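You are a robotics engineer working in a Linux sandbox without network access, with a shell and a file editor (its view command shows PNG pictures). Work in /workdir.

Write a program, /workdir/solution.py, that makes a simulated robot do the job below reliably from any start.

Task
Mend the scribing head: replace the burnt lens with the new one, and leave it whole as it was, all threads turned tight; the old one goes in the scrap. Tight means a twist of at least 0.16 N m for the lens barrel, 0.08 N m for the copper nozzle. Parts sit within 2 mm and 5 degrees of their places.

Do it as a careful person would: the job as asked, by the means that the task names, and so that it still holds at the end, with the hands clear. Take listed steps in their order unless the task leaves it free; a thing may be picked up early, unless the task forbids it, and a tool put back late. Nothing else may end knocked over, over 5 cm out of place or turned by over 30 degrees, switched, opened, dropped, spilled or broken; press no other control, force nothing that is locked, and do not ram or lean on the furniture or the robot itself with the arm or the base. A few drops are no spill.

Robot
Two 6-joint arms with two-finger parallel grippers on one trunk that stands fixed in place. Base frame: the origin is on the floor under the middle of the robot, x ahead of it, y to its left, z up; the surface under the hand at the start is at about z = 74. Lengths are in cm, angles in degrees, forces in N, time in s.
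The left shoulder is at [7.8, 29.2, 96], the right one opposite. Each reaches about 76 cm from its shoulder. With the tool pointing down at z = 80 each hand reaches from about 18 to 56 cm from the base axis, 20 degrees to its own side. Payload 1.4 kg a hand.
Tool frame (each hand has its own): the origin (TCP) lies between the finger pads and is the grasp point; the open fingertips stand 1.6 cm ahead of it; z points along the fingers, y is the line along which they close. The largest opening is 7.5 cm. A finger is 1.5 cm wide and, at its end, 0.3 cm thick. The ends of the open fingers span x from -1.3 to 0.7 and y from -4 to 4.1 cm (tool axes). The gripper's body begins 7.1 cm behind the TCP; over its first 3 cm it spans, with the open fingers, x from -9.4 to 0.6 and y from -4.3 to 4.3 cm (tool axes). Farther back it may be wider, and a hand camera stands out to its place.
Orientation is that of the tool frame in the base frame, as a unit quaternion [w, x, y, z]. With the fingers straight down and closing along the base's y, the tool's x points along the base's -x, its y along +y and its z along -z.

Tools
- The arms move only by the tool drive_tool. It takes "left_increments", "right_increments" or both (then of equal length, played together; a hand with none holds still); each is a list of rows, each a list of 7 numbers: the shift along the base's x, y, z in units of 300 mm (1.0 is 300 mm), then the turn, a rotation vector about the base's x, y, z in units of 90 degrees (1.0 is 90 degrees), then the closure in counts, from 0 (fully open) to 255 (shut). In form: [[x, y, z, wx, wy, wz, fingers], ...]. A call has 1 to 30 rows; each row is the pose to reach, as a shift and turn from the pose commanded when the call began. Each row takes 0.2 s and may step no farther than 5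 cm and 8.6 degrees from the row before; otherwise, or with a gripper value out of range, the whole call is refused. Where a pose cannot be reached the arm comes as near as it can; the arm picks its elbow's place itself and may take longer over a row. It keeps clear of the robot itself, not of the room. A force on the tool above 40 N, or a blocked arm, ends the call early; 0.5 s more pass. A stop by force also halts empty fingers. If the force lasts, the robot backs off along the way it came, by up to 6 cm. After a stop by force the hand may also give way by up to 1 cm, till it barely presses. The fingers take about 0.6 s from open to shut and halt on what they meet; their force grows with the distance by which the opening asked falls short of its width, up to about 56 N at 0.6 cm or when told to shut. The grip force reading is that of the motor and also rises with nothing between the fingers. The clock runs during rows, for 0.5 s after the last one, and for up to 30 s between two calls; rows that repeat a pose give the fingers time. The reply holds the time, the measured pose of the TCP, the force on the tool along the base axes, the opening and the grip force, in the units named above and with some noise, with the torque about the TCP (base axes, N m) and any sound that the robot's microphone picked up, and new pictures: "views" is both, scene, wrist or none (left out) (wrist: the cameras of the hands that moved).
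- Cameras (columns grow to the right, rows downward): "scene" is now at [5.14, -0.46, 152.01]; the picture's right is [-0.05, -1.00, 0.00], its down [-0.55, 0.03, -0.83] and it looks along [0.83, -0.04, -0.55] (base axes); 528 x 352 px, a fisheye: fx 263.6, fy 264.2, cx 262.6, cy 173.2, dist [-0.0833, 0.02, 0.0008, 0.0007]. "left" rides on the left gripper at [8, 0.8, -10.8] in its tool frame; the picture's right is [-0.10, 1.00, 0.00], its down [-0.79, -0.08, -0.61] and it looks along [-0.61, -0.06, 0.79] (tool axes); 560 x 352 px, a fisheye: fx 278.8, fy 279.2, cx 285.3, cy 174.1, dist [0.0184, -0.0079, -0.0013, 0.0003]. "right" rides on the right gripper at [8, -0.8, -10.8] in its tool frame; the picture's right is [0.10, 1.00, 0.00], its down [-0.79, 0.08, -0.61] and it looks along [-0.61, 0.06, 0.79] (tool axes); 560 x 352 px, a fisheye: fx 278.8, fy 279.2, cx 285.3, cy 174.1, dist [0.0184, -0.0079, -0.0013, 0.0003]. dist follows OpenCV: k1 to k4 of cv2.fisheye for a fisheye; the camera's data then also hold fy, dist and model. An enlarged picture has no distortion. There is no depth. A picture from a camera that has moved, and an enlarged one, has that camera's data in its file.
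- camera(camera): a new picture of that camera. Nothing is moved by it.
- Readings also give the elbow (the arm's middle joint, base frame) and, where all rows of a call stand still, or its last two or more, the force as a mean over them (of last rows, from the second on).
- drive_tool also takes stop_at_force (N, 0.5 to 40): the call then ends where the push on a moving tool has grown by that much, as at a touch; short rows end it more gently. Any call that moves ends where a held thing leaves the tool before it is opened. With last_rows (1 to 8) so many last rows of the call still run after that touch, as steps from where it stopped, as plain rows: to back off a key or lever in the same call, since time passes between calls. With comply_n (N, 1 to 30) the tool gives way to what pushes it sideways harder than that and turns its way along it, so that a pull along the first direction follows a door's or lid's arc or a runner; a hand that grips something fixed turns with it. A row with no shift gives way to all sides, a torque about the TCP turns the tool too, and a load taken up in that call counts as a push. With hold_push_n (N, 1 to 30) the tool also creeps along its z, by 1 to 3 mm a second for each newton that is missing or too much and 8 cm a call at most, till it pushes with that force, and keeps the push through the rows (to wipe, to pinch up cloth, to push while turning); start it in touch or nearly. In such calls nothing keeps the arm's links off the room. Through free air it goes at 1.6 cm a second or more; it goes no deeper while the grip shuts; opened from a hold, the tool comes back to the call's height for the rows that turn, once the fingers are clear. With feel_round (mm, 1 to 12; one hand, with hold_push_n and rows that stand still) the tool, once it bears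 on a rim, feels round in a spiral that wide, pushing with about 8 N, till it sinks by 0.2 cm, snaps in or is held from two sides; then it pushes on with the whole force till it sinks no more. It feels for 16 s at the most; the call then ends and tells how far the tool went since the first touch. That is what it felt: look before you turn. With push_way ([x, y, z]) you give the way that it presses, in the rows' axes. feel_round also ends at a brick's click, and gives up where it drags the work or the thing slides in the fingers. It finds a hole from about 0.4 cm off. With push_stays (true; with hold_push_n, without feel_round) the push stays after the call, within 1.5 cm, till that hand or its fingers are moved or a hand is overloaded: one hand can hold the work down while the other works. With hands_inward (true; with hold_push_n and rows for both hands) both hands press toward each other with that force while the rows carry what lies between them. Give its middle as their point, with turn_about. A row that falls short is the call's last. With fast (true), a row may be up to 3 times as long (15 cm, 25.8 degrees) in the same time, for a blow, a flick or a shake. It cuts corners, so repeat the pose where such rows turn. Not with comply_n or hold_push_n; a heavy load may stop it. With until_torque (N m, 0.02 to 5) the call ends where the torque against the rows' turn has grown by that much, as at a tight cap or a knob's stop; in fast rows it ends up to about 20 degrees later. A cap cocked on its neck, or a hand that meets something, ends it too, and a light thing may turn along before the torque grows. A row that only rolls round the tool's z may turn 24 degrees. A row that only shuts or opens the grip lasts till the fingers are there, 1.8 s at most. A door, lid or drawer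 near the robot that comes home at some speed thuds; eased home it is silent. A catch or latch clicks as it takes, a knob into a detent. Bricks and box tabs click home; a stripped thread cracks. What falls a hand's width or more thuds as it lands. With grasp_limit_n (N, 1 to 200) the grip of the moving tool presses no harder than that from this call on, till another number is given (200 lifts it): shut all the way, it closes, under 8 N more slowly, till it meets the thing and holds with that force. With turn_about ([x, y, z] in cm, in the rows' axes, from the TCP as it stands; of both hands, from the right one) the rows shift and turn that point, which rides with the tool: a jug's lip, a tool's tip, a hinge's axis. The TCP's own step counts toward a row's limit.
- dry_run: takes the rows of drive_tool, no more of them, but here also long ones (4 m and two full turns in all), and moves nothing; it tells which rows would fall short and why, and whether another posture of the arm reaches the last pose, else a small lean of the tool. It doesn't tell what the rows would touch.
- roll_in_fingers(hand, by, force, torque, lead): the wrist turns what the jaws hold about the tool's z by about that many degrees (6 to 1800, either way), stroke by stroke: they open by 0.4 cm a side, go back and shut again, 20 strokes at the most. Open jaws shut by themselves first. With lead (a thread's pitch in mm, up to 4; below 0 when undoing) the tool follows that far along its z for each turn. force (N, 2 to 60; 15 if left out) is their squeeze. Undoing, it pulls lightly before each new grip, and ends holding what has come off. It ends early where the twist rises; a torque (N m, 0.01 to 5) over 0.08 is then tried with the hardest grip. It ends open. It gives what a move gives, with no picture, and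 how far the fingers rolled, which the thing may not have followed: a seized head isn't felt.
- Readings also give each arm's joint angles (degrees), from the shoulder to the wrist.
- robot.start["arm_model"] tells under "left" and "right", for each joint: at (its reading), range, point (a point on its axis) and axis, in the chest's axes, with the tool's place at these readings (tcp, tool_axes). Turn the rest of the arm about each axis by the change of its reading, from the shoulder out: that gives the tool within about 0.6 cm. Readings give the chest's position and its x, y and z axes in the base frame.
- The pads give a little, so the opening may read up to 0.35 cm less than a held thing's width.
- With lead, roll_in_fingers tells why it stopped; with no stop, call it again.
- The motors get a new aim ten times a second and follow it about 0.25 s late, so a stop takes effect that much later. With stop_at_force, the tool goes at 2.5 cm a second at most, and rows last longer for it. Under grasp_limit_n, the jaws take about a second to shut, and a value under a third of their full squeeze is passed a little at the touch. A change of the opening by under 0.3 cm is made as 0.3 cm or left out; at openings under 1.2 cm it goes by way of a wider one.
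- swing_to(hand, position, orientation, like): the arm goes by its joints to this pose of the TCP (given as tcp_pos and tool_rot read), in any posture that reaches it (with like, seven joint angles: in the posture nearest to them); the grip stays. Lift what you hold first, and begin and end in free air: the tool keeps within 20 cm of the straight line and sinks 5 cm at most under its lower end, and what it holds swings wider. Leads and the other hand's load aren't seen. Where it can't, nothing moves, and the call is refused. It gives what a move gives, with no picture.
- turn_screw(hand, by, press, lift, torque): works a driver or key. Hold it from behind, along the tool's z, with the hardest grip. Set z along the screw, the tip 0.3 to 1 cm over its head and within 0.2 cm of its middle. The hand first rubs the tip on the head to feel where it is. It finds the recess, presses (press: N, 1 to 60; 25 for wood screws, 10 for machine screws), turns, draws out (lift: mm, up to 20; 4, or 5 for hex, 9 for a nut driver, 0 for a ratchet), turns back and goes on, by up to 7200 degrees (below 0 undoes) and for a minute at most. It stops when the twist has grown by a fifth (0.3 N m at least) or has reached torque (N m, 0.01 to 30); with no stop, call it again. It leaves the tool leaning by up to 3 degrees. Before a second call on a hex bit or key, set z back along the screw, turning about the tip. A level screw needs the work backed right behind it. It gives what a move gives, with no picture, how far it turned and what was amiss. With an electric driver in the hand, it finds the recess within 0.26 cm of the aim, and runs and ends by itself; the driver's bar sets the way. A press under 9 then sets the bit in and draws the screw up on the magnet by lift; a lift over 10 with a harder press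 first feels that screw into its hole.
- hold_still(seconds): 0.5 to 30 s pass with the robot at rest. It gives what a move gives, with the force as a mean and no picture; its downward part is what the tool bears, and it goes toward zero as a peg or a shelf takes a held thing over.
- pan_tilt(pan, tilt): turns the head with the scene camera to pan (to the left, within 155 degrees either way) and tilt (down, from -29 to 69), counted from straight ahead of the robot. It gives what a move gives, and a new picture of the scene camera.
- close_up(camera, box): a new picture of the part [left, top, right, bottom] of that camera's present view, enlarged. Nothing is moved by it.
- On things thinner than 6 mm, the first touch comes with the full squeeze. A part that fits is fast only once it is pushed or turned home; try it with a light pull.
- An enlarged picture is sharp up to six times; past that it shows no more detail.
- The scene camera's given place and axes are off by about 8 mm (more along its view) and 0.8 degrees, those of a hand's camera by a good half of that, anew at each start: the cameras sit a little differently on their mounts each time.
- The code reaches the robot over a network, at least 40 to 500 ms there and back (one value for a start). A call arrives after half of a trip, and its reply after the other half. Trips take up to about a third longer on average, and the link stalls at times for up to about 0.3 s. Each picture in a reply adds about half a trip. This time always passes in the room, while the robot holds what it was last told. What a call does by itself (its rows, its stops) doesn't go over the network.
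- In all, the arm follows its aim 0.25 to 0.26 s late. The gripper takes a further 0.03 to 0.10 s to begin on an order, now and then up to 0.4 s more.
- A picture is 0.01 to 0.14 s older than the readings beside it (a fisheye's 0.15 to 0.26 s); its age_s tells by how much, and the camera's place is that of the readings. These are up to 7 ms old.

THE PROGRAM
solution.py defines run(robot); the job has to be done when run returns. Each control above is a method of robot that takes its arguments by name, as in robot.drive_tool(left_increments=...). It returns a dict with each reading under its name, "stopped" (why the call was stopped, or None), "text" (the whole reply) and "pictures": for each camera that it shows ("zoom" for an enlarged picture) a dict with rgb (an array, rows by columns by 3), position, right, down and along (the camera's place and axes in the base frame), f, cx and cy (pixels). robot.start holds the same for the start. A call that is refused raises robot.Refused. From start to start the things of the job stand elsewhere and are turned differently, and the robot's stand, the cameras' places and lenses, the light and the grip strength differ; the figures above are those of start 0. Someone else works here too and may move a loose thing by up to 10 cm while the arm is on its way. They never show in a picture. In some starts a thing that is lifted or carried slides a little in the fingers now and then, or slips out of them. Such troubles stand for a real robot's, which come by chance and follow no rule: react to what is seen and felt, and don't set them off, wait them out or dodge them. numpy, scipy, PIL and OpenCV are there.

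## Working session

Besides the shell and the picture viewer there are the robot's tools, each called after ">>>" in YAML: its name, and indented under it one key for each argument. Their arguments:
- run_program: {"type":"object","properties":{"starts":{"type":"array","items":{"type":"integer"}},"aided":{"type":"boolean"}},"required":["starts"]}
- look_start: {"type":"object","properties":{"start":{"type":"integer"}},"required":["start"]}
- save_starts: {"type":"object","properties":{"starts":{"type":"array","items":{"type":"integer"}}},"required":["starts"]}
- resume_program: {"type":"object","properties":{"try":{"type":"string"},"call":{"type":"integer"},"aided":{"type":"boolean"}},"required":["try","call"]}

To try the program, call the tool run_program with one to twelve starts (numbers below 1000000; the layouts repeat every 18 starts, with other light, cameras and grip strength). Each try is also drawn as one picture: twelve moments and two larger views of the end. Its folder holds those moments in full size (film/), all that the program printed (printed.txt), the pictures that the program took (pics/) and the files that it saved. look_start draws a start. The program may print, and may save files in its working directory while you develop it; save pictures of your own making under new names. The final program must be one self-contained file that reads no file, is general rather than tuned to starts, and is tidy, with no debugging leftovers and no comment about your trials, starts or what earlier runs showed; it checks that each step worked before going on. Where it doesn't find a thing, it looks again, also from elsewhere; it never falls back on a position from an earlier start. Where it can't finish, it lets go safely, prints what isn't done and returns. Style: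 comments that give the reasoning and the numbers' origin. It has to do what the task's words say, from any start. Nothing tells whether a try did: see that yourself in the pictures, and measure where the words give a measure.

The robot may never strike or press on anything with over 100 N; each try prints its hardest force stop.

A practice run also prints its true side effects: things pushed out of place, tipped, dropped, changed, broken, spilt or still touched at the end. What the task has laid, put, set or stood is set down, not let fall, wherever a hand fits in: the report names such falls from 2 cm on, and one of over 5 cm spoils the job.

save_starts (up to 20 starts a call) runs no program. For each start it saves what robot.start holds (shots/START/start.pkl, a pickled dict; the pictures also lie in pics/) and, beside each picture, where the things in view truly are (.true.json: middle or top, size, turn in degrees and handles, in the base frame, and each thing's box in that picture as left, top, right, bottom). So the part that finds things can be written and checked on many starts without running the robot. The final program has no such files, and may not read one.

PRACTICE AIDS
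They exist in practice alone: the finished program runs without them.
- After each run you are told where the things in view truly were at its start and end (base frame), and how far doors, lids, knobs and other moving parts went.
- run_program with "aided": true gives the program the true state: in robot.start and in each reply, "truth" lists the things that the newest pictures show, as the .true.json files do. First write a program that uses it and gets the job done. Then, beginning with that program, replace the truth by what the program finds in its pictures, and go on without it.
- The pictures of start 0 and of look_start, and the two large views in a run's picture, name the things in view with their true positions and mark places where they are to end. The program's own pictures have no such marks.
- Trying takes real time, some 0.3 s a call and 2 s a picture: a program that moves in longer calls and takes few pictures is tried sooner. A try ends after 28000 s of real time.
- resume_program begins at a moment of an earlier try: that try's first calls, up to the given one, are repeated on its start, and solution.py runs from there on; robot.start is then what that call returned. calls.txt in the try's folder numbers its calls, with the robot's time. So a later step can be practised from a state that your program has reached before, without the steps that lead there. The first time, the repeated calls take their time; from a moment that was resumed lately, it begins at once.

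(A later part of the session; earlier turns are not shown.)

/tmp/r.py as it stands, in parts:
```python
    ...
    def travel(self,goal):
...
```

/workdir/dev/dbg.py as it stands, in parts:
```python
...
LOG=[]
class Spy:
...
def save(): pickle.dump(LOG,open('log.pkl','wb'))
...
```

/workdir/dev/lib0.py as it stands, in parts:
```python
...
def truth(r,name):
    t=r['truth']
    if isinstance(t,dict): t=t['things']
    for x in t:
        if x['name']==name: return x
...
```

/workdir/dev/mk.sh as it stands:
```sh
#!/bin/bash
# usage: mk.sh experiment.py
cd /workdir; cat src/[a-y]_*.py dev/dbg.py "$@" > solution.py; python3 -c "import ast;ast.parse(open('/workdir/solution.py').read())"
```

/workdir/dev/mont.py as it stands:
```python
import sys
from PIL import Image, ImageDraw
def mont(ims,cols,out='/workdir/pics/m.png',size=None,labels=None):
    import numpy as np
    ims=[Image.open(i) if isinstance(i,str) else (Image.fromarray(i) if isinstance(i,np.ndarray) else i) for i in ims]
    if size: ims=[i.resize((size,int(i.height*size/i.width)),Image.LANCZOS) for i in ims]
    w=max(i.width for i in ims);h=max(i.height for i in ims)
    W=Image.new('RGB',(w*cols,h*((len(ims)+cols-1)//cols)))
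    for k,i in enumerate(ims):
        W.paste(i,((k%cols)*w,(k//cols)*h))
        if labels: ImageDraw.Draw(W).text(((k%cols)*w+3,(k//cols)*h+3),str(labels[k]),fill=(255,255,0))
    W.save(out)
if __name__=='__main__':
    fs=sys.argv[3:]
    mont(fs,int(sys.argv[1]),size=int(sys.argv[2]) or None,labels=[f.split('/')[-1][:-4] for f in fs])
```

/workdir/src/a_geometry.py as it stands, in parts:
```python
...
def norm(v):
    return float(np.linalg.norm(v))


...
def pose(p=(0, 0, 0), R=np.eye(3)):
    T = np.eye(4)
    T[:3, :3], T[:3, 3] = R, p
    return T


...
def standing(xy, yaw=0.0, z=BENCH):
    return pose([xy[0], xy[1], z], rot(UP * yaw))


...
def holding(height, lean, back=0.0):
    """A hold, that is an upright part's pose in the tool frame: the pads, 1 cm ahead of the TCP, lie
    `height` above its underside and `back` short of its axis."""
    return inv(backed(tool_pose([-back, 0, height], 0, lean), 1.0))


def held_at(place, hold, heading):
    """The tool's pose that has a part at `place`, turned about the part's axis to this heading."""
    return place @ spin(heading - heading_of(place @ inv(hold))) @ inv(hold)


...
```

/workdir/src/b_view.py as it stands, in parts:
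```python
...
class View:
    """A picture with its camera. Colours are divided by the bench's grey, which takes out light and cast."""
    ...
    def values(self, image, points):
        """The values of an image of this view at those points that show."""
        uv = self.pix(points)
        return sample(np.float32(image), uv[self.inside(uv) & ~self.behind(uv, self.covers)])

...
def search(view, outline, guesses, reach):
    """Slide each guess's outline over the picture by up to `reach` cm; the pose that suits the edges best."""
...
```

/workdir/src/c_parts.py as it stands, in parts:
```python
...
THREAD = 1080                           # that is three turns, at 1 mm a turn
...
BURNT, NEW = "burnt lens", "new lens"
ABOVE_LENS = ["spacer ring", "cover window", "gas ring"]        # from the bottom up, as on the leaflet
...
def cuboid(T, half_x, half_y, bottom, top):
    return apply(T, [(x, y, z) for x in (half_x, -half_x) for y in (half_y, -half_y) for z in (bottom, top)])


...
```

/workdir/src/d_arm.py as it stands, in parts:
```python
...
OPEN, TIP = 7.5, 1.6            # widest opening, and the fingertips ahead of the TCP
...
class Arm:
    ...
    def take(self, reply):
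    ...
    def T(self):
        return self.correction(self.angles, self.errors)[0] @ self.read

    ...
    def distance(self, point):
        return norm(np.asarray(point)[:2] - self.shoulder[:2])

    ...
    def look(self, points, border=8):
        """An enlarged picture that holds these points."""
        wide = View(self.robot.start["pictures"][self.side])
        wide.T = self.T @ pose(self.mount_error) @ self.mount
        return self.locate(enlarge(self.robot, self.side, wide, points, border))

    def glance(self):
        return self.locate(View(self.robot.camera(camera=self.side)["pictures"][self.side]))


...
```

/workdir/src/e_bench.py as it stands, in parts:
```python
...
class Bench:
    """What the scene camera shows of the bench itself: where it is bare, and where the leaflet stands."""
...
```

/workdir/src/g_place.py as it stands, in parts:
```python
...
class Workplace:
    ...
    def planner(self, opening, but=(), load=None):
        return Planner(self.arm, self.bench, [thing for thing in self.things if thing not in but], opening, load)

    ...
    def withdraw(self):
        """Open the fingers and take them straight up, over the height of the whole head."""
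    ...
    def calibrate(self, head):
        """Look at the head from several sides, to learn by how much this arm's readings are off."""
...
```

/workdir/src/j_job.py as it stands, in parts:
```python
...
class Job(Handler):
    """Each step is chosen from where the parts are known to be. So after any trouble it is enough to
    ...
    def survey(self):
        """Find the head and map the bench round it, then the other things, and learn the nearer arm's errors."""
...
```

View /workdir/pics/m.png

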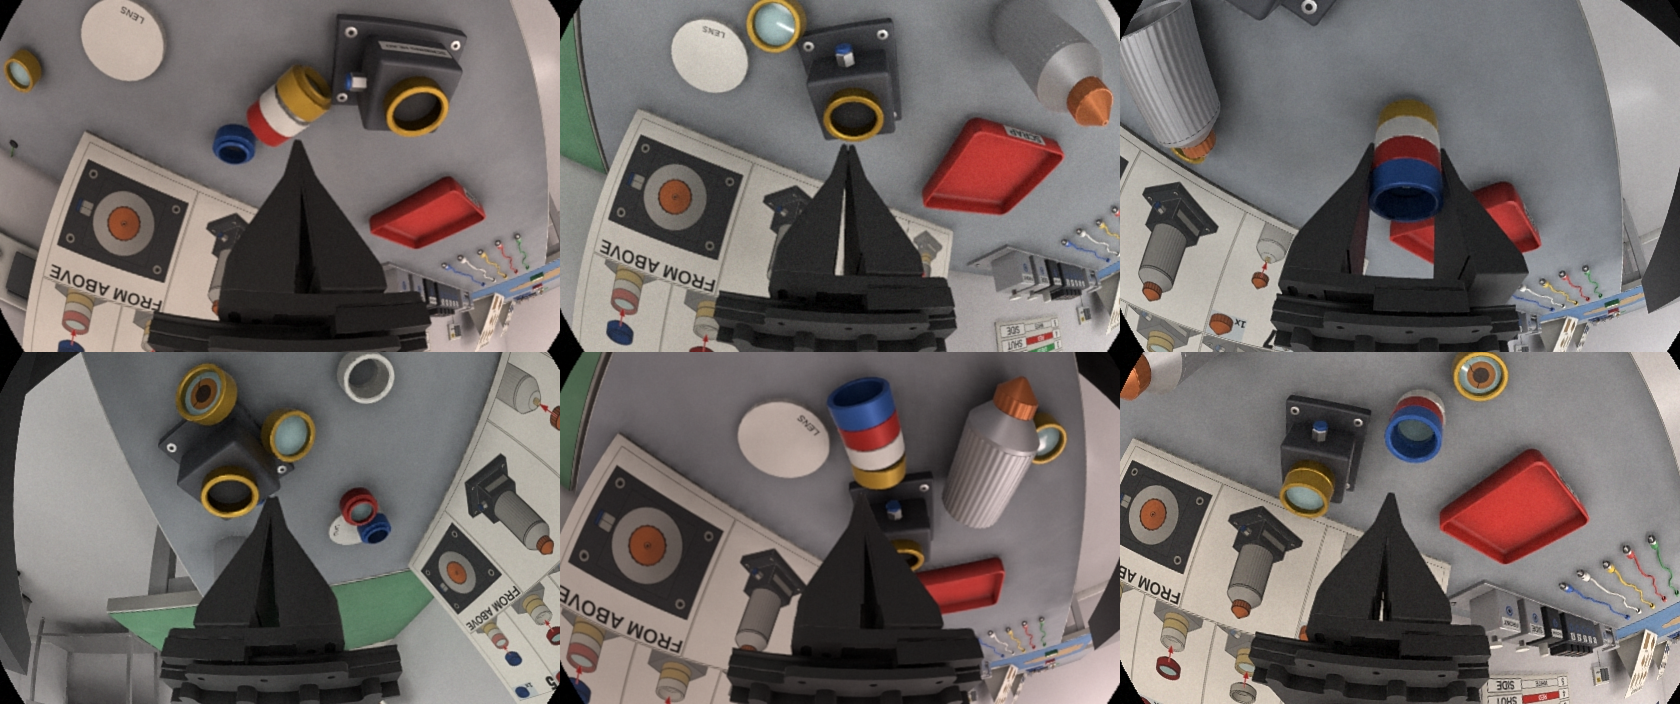

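```bash
cd /workdir; cp -r src src_v3; cat > dev/r3.py <<'E'
# photo session of toppled things, resumed after a drop (development only)
def run(robot):
    import glob
    old=pickle.load(open(f'/workdir/runs/{RUN}/log.pkl','rb'))
    spy=SPY[0]=Spy(robot); now=spy.start; spy.start=old[0][2]; LOG[0]=old[0]
    for _,_,r in old[:UPTO+1]:
        for t in r.get('truth',[]) or []: spy.truth[t['name']]=t
    job=Job(spy); r=spy.hold_still(seconds=0.5)
    for a in job.arms: a.take(r); a.command=a.read; a.closure=int(255*(1-a.opening/OPEN))
    job.head.rings,job.head.barrel=STATE,None
    t=spy.truth['scribing head']; job.head.T=standing(t['centre'],t['yaw']); job.things=[job.head]
    job.overview=View([r for n,k,r in old if n=='pan_tilt'][0]['pictures']['scene']); job.bench=Bench(job.overview,job.head)
    job.arm=arm=min(job.arms,key=lambda a:a.distance(job.head.T[:3,3]))
    job.withdraw(); job.calibrate(job.head); shift=job.head.T[:3,3]-standing(t['centre'])[:3,3]
    shots=[]; done=[]
    try:
        for name,t in list(spy.truth.items()):
            if 'centre' in t and t.get('tilt',0)>3 and any(w in name for w in('lens','ring','window')):
                c=np.array(t['centre'])+shift; print(name,t,shift)
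                if any(norm(c-d)<3 for d in done): continue
                done.append(c); hold=holding(17,5,8)
                hs,costs=job.planner(OPEN).costs(standing(c),hold); hs=hs[np.isfinite(costs)]
                for h in np.unique(np.percentile(hs,[10,50,90],method='nearest')):
                    job.travel(held_at(standing(c),hold,h)); v=arm.glance(); shots.append((len(LOG)-1,v.T,v.covers,dict(spy.truth),job.head.T))
                    v=arm.look(cuboid(pose(c),5.5,5.5,0,0)); shots.append((len(LOG)-1,v.T,v.covers,dict(spy.truth),job.head.T))
    finally: save(); pickle.dump(shots,open('shots.pkl','wb'))
E
(echo "RUN='020_start73'; UPTO=85; STATE=[]"; cat dev/r3.py) > /tmp/r.py; dev/mk.sh dev/trace.py /tmp/r.py; sed -n 80,88p runs/020_start73/calls.txt | cut -c1-150; sed -n 116,122p runs/020_start77/calls.txt | cut -c1-100;  sed -n 84,89p runs/020_start82/calls.txt | cut -c1-100
```

```text
80 157.8 s drive_tool
81 158.0 s close_up
82 159.7 s drive_tool
83 165.7 s drive_tool
84 165.9 s close_up
85 166.2 s camera
86 168.1 s drive_tool
87 171.1 s drive_tool
88 172.9 s drive_tool
116 195.0 s drive_tool
117 200.6 s drive_tool
118 200.7 s close_up
119 200.8 s camera
120 202.4 s drive_tool
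121 205.1 s drive_tool
122 206.5 s drive_tool
84 177.5 s drive_tool
85 181.1 s drive_tool
86 181.6 s close_up
87 182.2 s camera
88 184.3 s drive_tool
89 187.7 s drive_tool
```

>>> resume_program:
  try: "020_start73"
  call: 85
  aided: true

```text
start 73: the program ran to its end; ended at 216 s after 31 calls; force stops 0; side effects: none; picture: runs/022_start73/film.png
truly, at the start (base frame, cm): scribing head middle [33.2, -6.2, 76.6], turned -47.0 degrees; lens middle [50.5, -28.8, 74.9], turned 18.0 degrees; lens barrel middle [33.2, -6.2, 82.7], turned -47.0 degrees; copper nozzle middle [33.2, -6.2, 87.5], turned -47.0 degrees; scrap top [40.7, 15.5, 74.4], turned 96.0 degrees; scrap tray middle [40.7, 15.5, 75.1], turned -84.0 degrees; lens coaster middle [43.5, -21.0, 74.3], turned -90.0 degrees; leaflet middle [61.4, -0.3, 88.3], turned -88.0 degrees; red hose plug middle [35.3, 41.8, 74.7], turned -180.0 degrees; green hose plug middle [31.1, 43.3, 74.7], turned -180.0 degrees
truly, at the end (base frame, cm): scribing head middle [33.2, -6.1, 76.6], turned -47.0 degrees; lens middle [50.5, -28.8, 74.9], turned 18.0 degrees; spacer ring middle [40.0, -9.4, 75.7], turned -93.0 degrees; cover window middle [41.4, -9.4, 75.7], turned -93.0 degrees; gas ring middle [46.5, -9.4, 74.9], turned -121.0 degrees; lens barrel middle [33.2, -20.3, 78.4], turned 15.0 degrees; copper nozzle middle [33.2, -20.3, 83.2], turned 15.0 degrees; burnt lens middle [38.2, -9.5, 75.8], turned -90.0 degrees; scrap top [40.7, 15.5, 74.4], turned 96.0 degrees; lens coaster middle [43.5, -21.0, 74.3], turned -90.0 degrees; leaflet middle [61.4, -0.3, 88.3], turned -88.0 degrees; green hose plug middle [31.1, 43.3, 74.7], turned -180.0 degrees; red hose plug middle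 [35.3, 41.8, 74.7], turned -180.0 degrees; yellow hose plug middle [39.5, 43.3, 74.7], turned -180.0 degrees; white hose plug middle [43.7, 41.8, 74.7], turned -180.0 degrees; blue hose plug middle [47.9, 43.3, 74.7], turned -180.0 degrees
spacer ring {'name': 'spacer ring', 'centre': [40.0, -9.4, 75.7], 'size': [3.5, 3.5, 1.8], 'yaw': -93.0, 'tilt': 90, 'foot_top_z': [73.6, 77.8]} [-0.95  0.12  0.  ]
cover window {'name': 'cover window', 'centre': [41.4, -9.4, 75.7], 'size': [3.5, 3.5, 1.8], 'yaw': -93.0, 'tilt': 90, 'foot_top_z': [73.5, 77.8]} [-0.95  0.12  0.  ]
gas ring {'name': 'gas ring', 'centre': [46.5, -9.4, 74.9], 'size': [3.5, 3.5, 1.8], 'yaw': -121.0, 'tilt': 180, 'foot_top_z': [74.0, 75.8]} [-0.95  0.12  0.  ]
burnt lens {'name': 'burnt lens', 'centre': [38.2, -9.5, 75.8], 'size': [3.5, 3.5, 1.8], 'yaw': -90.0, 'tilt': 90, 'foot_top_z': [73.6, 77.9]} [-0.95  0.12  0.  ]
```

```bash
cd /workdir; (echo "RUN='020_start77'; UPTO=119; STATE=[]"; sed 's/; print(name,t,shift)//' dev/r3.py) > /tmp/r.py; dev/mk.sh dev/trace.py /tmp/r.py; cat > /tmp/m.py <<'E'
import sys; sys.path.insert(0,'/workdir/dev')
from tools import *
ims=[]
for d in sys.argv[1:]:
    L=pickle.load(open(f'/workdir/runs/{d}/log.pkl','rb')); S=pickle.load(open(f'/workdir/runs/{d}/shots.pkl','rb'))
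    for s in S[1::2]:
        im=list(L[s[0]][2]['pictures'].values())[0]['rgb']; print(d,s[0],im.shape); ims.append(cv2.resize(im,(520,520)))
while len(ims)%3: ims.append(ims[0]*0)
cv2.imwrite('/workdir/pics/m.png',np.vstack([np.hstack(ims[i:i+3]) for i in range(0,len(ims),3)])[...,::-1])
E
python3 /tmp/m.py 022_start73
```

```text
022_start73 16 (560, 560, 3)
022_start73 19 (560, 560, 3)
022_start73 22 (560, 560, 3)
022_start73 25 (560, 560, 3)
022_start73 28 (560, 560, 3)
022_start73 31 (560, 560, 3)
```

View /workdir/pics/m.png

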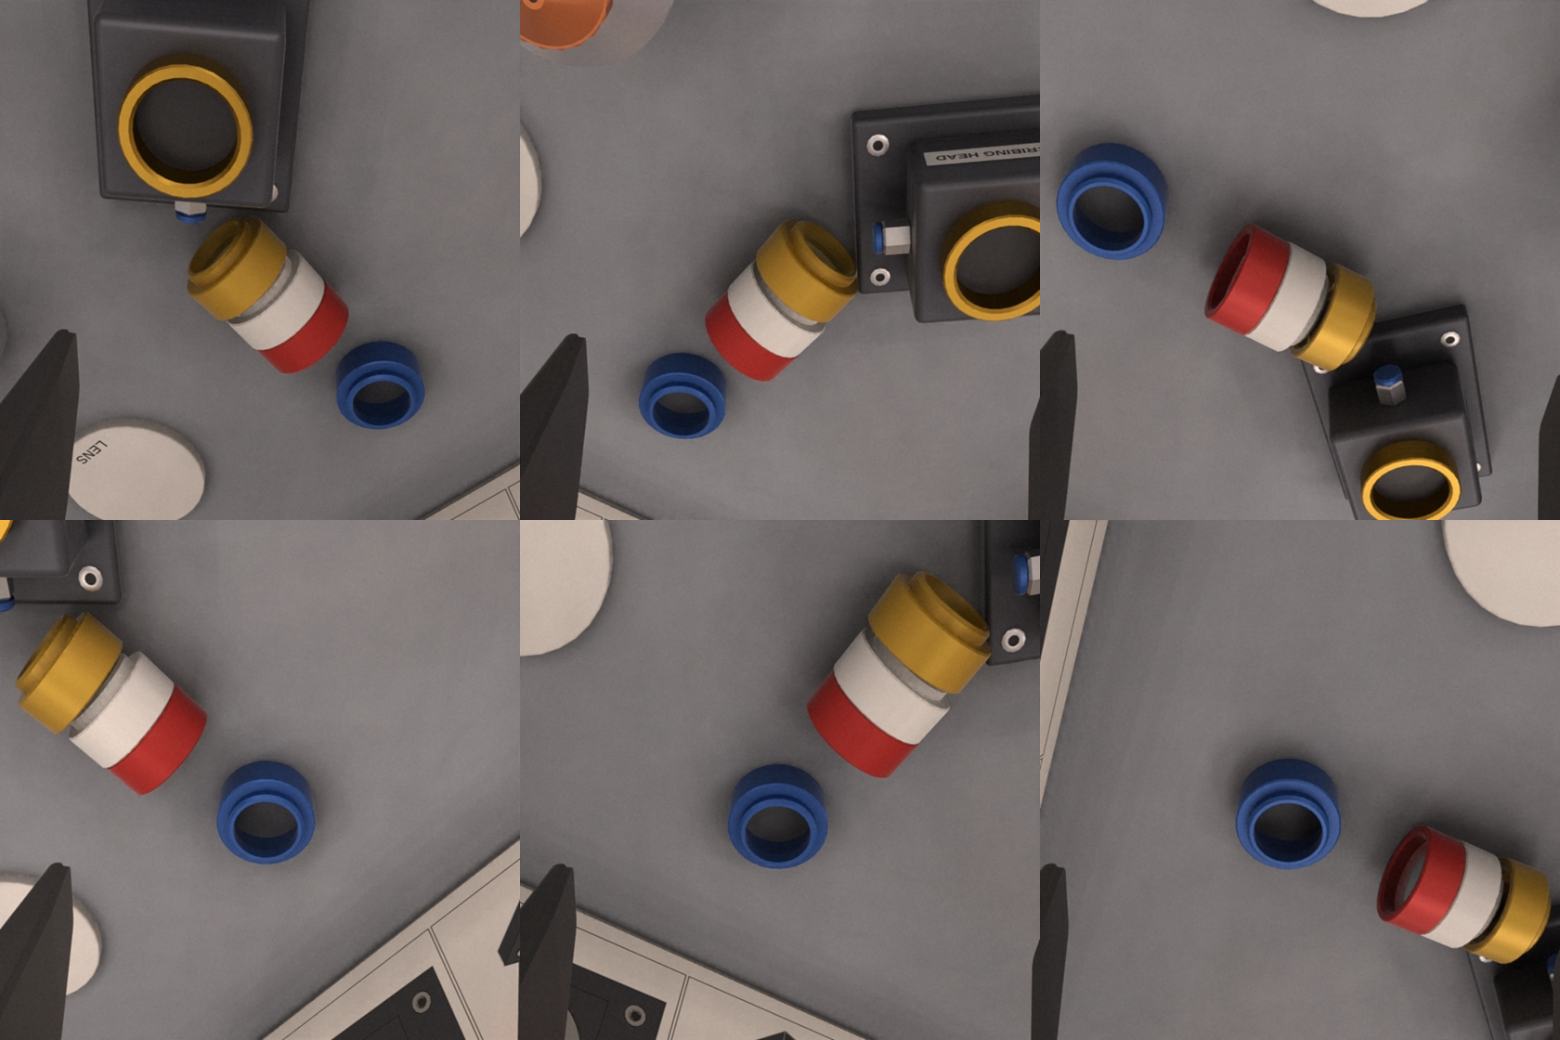

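>>> resume_program:
  try: "020_start77"
  call: 119
  aided: true

```text
start 77: the program crashed; ended at 377 s after 85 calls; force stops 0; side effects: none; picture: runs/023_start77/film.png
truly, at the start (base frame, cm): scribing head middle [29.6, 8.6, 76.6], turned -17.0 degrees; lens middle [32.1, 23.0, 74.9], turned -17.0 degrees; lens barrel middle [29.6, 8.6, 82.7], turned -17.0 degrees; copper nozzle middle [29.6, 8.6, 87.5], turned -17.0 degrees; scrap top [22.0, 39.6, 74.4], turned 131.0 degrees; scrap tray middle [22.0, 39.6, 75.1], turned -49.0 degrees; leaflet middle [51.5, 27.9, 88.3], turned -45.0 degrees; white hose plug middle [1.4, 53.4, 74.7], turned -135.0 degrees; lens coaster middle [45.6, 8.8, 74.3], turned -45.0 degrees; blue hose plug middle [3.3, 57.4, 74.7], turned -135.0 degrees
truly, at the end (base frame, cm): scribing head middle [29.6, 8.4, 76.6], turned -15.0 degrees; lens middle [31.4, 12.6, 75.4], turned 26.0 degrees; spacer ring middle [32.4, 19.0, 74.9], turned 134.0 degrees; cover window middle [42.3, 11.0, 75.3], turned 166.0 degrees; gas ring middle [46.6, 10.1, 75.5], turned -150.0 degrees; lens barrel middle [37.2, -1.5, 78.4], turned 99.0 degrees; copper nozzle middle [37.2, -1.5, 83.2], turned 99.0 degrees; burnt lens middle [25.5, 11.9, 75.7], turned 99.0 degrees; scrap top [22.0, 39.6, 74.4], turned 131.0 degrees; lens coaster middle [45.6, 8.8, 74.3], turned -45.0 degrees; leaflet middle [51.5, 27.9, 88.3], turned -45.0 degrees; scrap tray middle [22.0, 39.6, 75.1], turned -49.0 degrees
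Traceback (most recent call last):
  File "solution.py", line 1942, in run
    job.withdraw(); job.calibrate(job.head); shift=job.head.T[:3,3]-standing(t['centre'])[:3,3]
                    ~~~~~~~~~~~~~^^^^^^^^^^
  File "solution.py", line 1882, in g
    try: r=f(self,*a,**k)
           ~^^^^^^^^^^^^^
  File "solution.py", line 1275, in calibrate
    raise Trouble("the head can't be seen clearly from the hand")
<run_path>.Trouble: the head can't be seen clearly from the hand
```

```bash
cd /workdir; cat > dev/res.py <<'E'
# resume after a drop: the survey and calibration are replayed from the old log (development only)
def resumed(robot):
    import re
    old=pickle.load(open(f'/workdir/runs/{RUN}/log.pkl','rb'))
    end=int(re.search(r'(\d+)  unscrew',open(f'/workdir/runs/{RUN}/dbg.txt').read()).group(1))
    spy=SPY[0]=Spy(robot); spy.start=old[0][2]; LOG[0]=old[0]; spy._old=old[:end+1]
    job=Job(spy); job.survey(); job.calibrate(job.head); assert len(LOG)==end+1,(len(LOG),end)
    for _,_,r in old[:UPTO+1]:
        for t in r.get('truth',[]) or []: spy.truth[t['name']]=t
    r=spy.hold_still(seconds=0.5)
    for a in job.arms: a.take(r); a.command=a.read; a.closure=int(255*(1-a.opening/OPEN))
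    job.head.rings,job.head.barrel=[[BURNT,*ABOVE_LENS],[],[NEW],[NEW,*ABOVE_LENS]][STATE],None
    job.head.thread.undone=THREAD; job.things=[job.head,job.tray]; job.unsure=True; job.mishap=job.arm.T[:3,3]
    return spy,job
E
cat > dev/r3.py <<'E'
def run(robot):
    spy,job=resumed(robot); arm=job.arm
    job.withdraw(); shift=job.head.T[:3,3]-standing(spy.truth['scribing head']['centre'])[:3,3]
    shots=[]; done=[]
    try:
        for name,t in list(spy.truth.items()):
            if 'centre' in t and t.get('tilt',0)>3 and any(w in name for w in('lens','ring','window')):
                c=np.array(t['centre'])+shift
                if any(norm(c-d)<3 for d in done): continue
                done.append(c); hold=holding(17,5,8)
                hs,costs=job.planner(OPEN).costs(standing(c),hold); hs=hs[np.isfinite(costs)]
                for h in np.unique(np.percentile(hs,[10,50,90],method='nearest')):
                    job.travel(held_at(standing(c),hold,h)); v=arm.glance(); shots.append((len(LOG)-1,v.T,v.covers,dict(spy.truth),job.head.T))
                    v=arm.look(cuboid(pose(c),5.5,5.5,0,0)); shots.append((len(LOG)-1,v.T,v.covers,dict(spy.truth),job.head.T))
    finally: save(); pickle.dump(shots,open('shots.pkl','wb'))
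E
cat > dev/mkr.sh <<'E'
#!/bin/bash
# usage: mkr.sh RUN UPTO STATE script
cd /workdir; (echo "RUN='$1'; UPTO=$2; STATE=$3"; cat dev/res.py dev/$4.py) > /tmp/r.py; dev/mk.sh dev/trace.py /tmp/r.py
E
chmod +x dev/mkr.sh; dev/mkr.sh 020_start77 119 1 r3
```

```text
(no output)
```

>>> resume_program:
  try: "020_start77"
  call: 119
  aided: true

```text
start 77: the program ran to its end; ended at 261 s after 39 calls; force stops 0; side effects: none; picture: runs/024_start77/film.png
truly, at the start (base frame, cm): scribing head middle [29.6, 8.6, 76.6], turned -17.0 degrees; lens middle [32.1, 23.0, 74.9], turned -17.0 degrees; lens barrel middle [29.6, 8.6, 82.7], turned -17.0 degrees; copper nozzle middle [29.6, 8.6, 87.5], turned -17.0 degrees; scrap top [22.0, 39.6, 74.4], turned 131.0 degrees; scrap tray middle [22.0, 39.6, 75.1], turned -49.0 degrees; leaflet middle [51.5, 27.9, 88.3], turned -45.0 degrees; white hose plug middle [1.4, 53.4, 74.7], turned -135.0 degrees; lens coaster middle [45.6, 8.8, 74.3], turned -45.0 degrees; blue hose plug middle [3.3, 57.4, 74.7], turned -135.0 degrees
truly, at the end (base frame, cm): scribing head middle [29.6, 8.4, 76.6], turned -15.0 degrees; lens middle [31.4, 12.6, 75.4], turned 26.0 degrees; spacer ring middle [32.4, 19.0, 74.9], turned 134.0 degrees; cover window middle [42.3, 11.0, 75.3], turned 166.0 degrees; gas ring middle [46.6, 10.1, 75.5], turned -150.0 degrees; lens barrel middle [37.2, -1.5, 78.4], turned 99.0 degrees; copper nozzle middle [37.2, -1.5, 83.2], turned 99.0 degrees; burnt lens middle [25.5, 11.9, 75.7], turned 99.0 degrees; scrap top [22.0, 39.6, 74.4], turned 131.0 degrees; lens coaster middle [45.6, 8.8, 74.3], turned -45.0 degrees; scrap tray middle [22.0, 39.6, 75.1], turned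 -49.0 degrees; leaflet middle [51.5, 27.9, 88.3], turned -45.0 degrees
```

```bash
cd /workdir; dev/mkr.sh 020_start82 87 1 r3
```

```text
(no output)
```

>>> resume_program:
  try: "020_start82"
  call: 87
  aided: true

```text
start 82: the program ran to its end; ended at 226 s after 21 calls; force stops 0; side effects: none; picture: runs/025_start82/film.png
truly, at the start (base frame, cm): scribing head middle [36.2, -5.1, 76.6], turned -114.0 degrees; lens middle [23.3, -7.0, 74.9], turned 128.0 degrees; lens barrel middle [36.2, -5.1, 82.7], turned -114.0 degrees; copper nozzle middle [36.2, -5.1, 87.5], turned -114.0 degrees; scrap top [37.0, 13.3, 74.4], turned 74.0 degrees; lens coaster middle [38.5, -16.0, 74.3], turned -90.0 degrees; scrap tray middle [37.0, 13.3, 75.1], turned -106.0 degrees; leaflet middle [54.4, -5.1, 88.3], turned -88.0 degrees
truly, at the end (base frame, cm): scribing head middle [36.3, -5.0, 76.6], turned -114.0 degrees; lens middle [23.2, -6.9, 74.9], turned 127.0 degrees; spacer ring middle [33.3, -12.9, 75.7], turned -21.0 degrees; cover window middle [32.7, -14.2, 75.7], turned -20.0 degrees; gas ring middle [32.3, -15.6, 75.8], turned -19.0 degrees; lens barrel middle [27.2, -8.3, 76.3], turned -38.0 degrees; copper nozzle middle [24.3, -12.0, 76.3], turned -38.0 degrees; burnt lens middle [34.0, -11.4, 75.7], turned -29.0 degrees; scrap top [37.0, 13.3, 74.4], turned 74.0 degrees; lens coaster middle [38.5, -16.0, 74.3], turned -90.0 degrees; leaflet middle [54.4, -5.1, 88.3], turned -88.0 degrees; red hose plug middle [30.3, 46.8, 74.7], turned -180.0 degrees; green hose plug middle [26.1, 48.3, 74.7], turned -180.0 degrees; yellow hose plug middle [34.5, 48.3, 74.7], turned -180.0 degrees; white hose plug middle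 [38.7, 46.8, 74.7], turned -180.0 degrees; blue hose plug middle [42.9, 48.3, 74.7], turned -180.0 degrees
```

```bash
cd /workdir; dev/mkr.sh 021_start96 165 3 r3
```

```text
(no output)
```

>>> resume_program:
  try: "021_start96"
  call: 165
  aided: true

```text
start 96: the program ran to its end; ended at 330 s after 12 calls; force stops 0; side effects: none; picture: runs/026_start96/film.png
truly, at the start (base frame, cm): scribing head middle [47.6, 3.4, 76.6], turned -56.0 degrees; lens middle [53.4, 13.4, 74.9], turned -118.0 degrees; lens barrel middle [47.6, 3.4, 82.7], turned -56.0 degrees; copper nozzle middle [47.6, 3.4, 87.5], turned -56.0 degrees; scrap top [36.5, 22.0, 74.4], turned 119.0 degrees; scrap tray middle [36.5, 22.0, 75.1], turned -61.0 degrees; leaflet middle [59.2, 35.5, 88.3], turned -45.0 degrees; lens coaster middle [59.8, 8.8, 74.3], turned -45.0 degrees
truly, at the end (base frame, cm): scribing head middle [47.7, 3.3, 76.6], turned -55.0 degrees; lens middle [47.7, 3.3, 79.7], turned -132.0 degrees; spacer ring middle [47.7, 3.3, 81.1], turned -55.0 degrees; cover window middle [47.7, 3.3, 82.5], turned -55.0 degrees; gas ring middle [47.7, 3.3, 83.9], turned -55.0 degrees; lens barrel middle [42.9, 11.9, 76.3], turned -149.0 degrees; copper nozzle middle [45.4, 7.8, 76.3], turned -149.0 degrees; burnt lens middle [39.6, 9.6, 74.9], turned -53.0 degrees; scrap top [36.5, 22.0, 74.4], turned 119.0 degrees; scrap tray middle [36.5, 22.0, 75.1], turned -61.0 degrees; lens coaster middle [59.8, 8.8, 74.3], turned -45.0 degrees; leaflet middle [59.2, 35.5, 88.3], turned -45.0 degrees
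```

```bash
cd /workdir; sed -i 's/(520,520)/(400,400)/; s/%3/%5/; s/i+3/i+5/; s/,3)\])/,5)])/; s/print(d,s\[0\],im.shape); //' /tmp/m.py; python3 /tmp/m.py 025_start82 026_start96 024_start77
```

```text
(no output)
```

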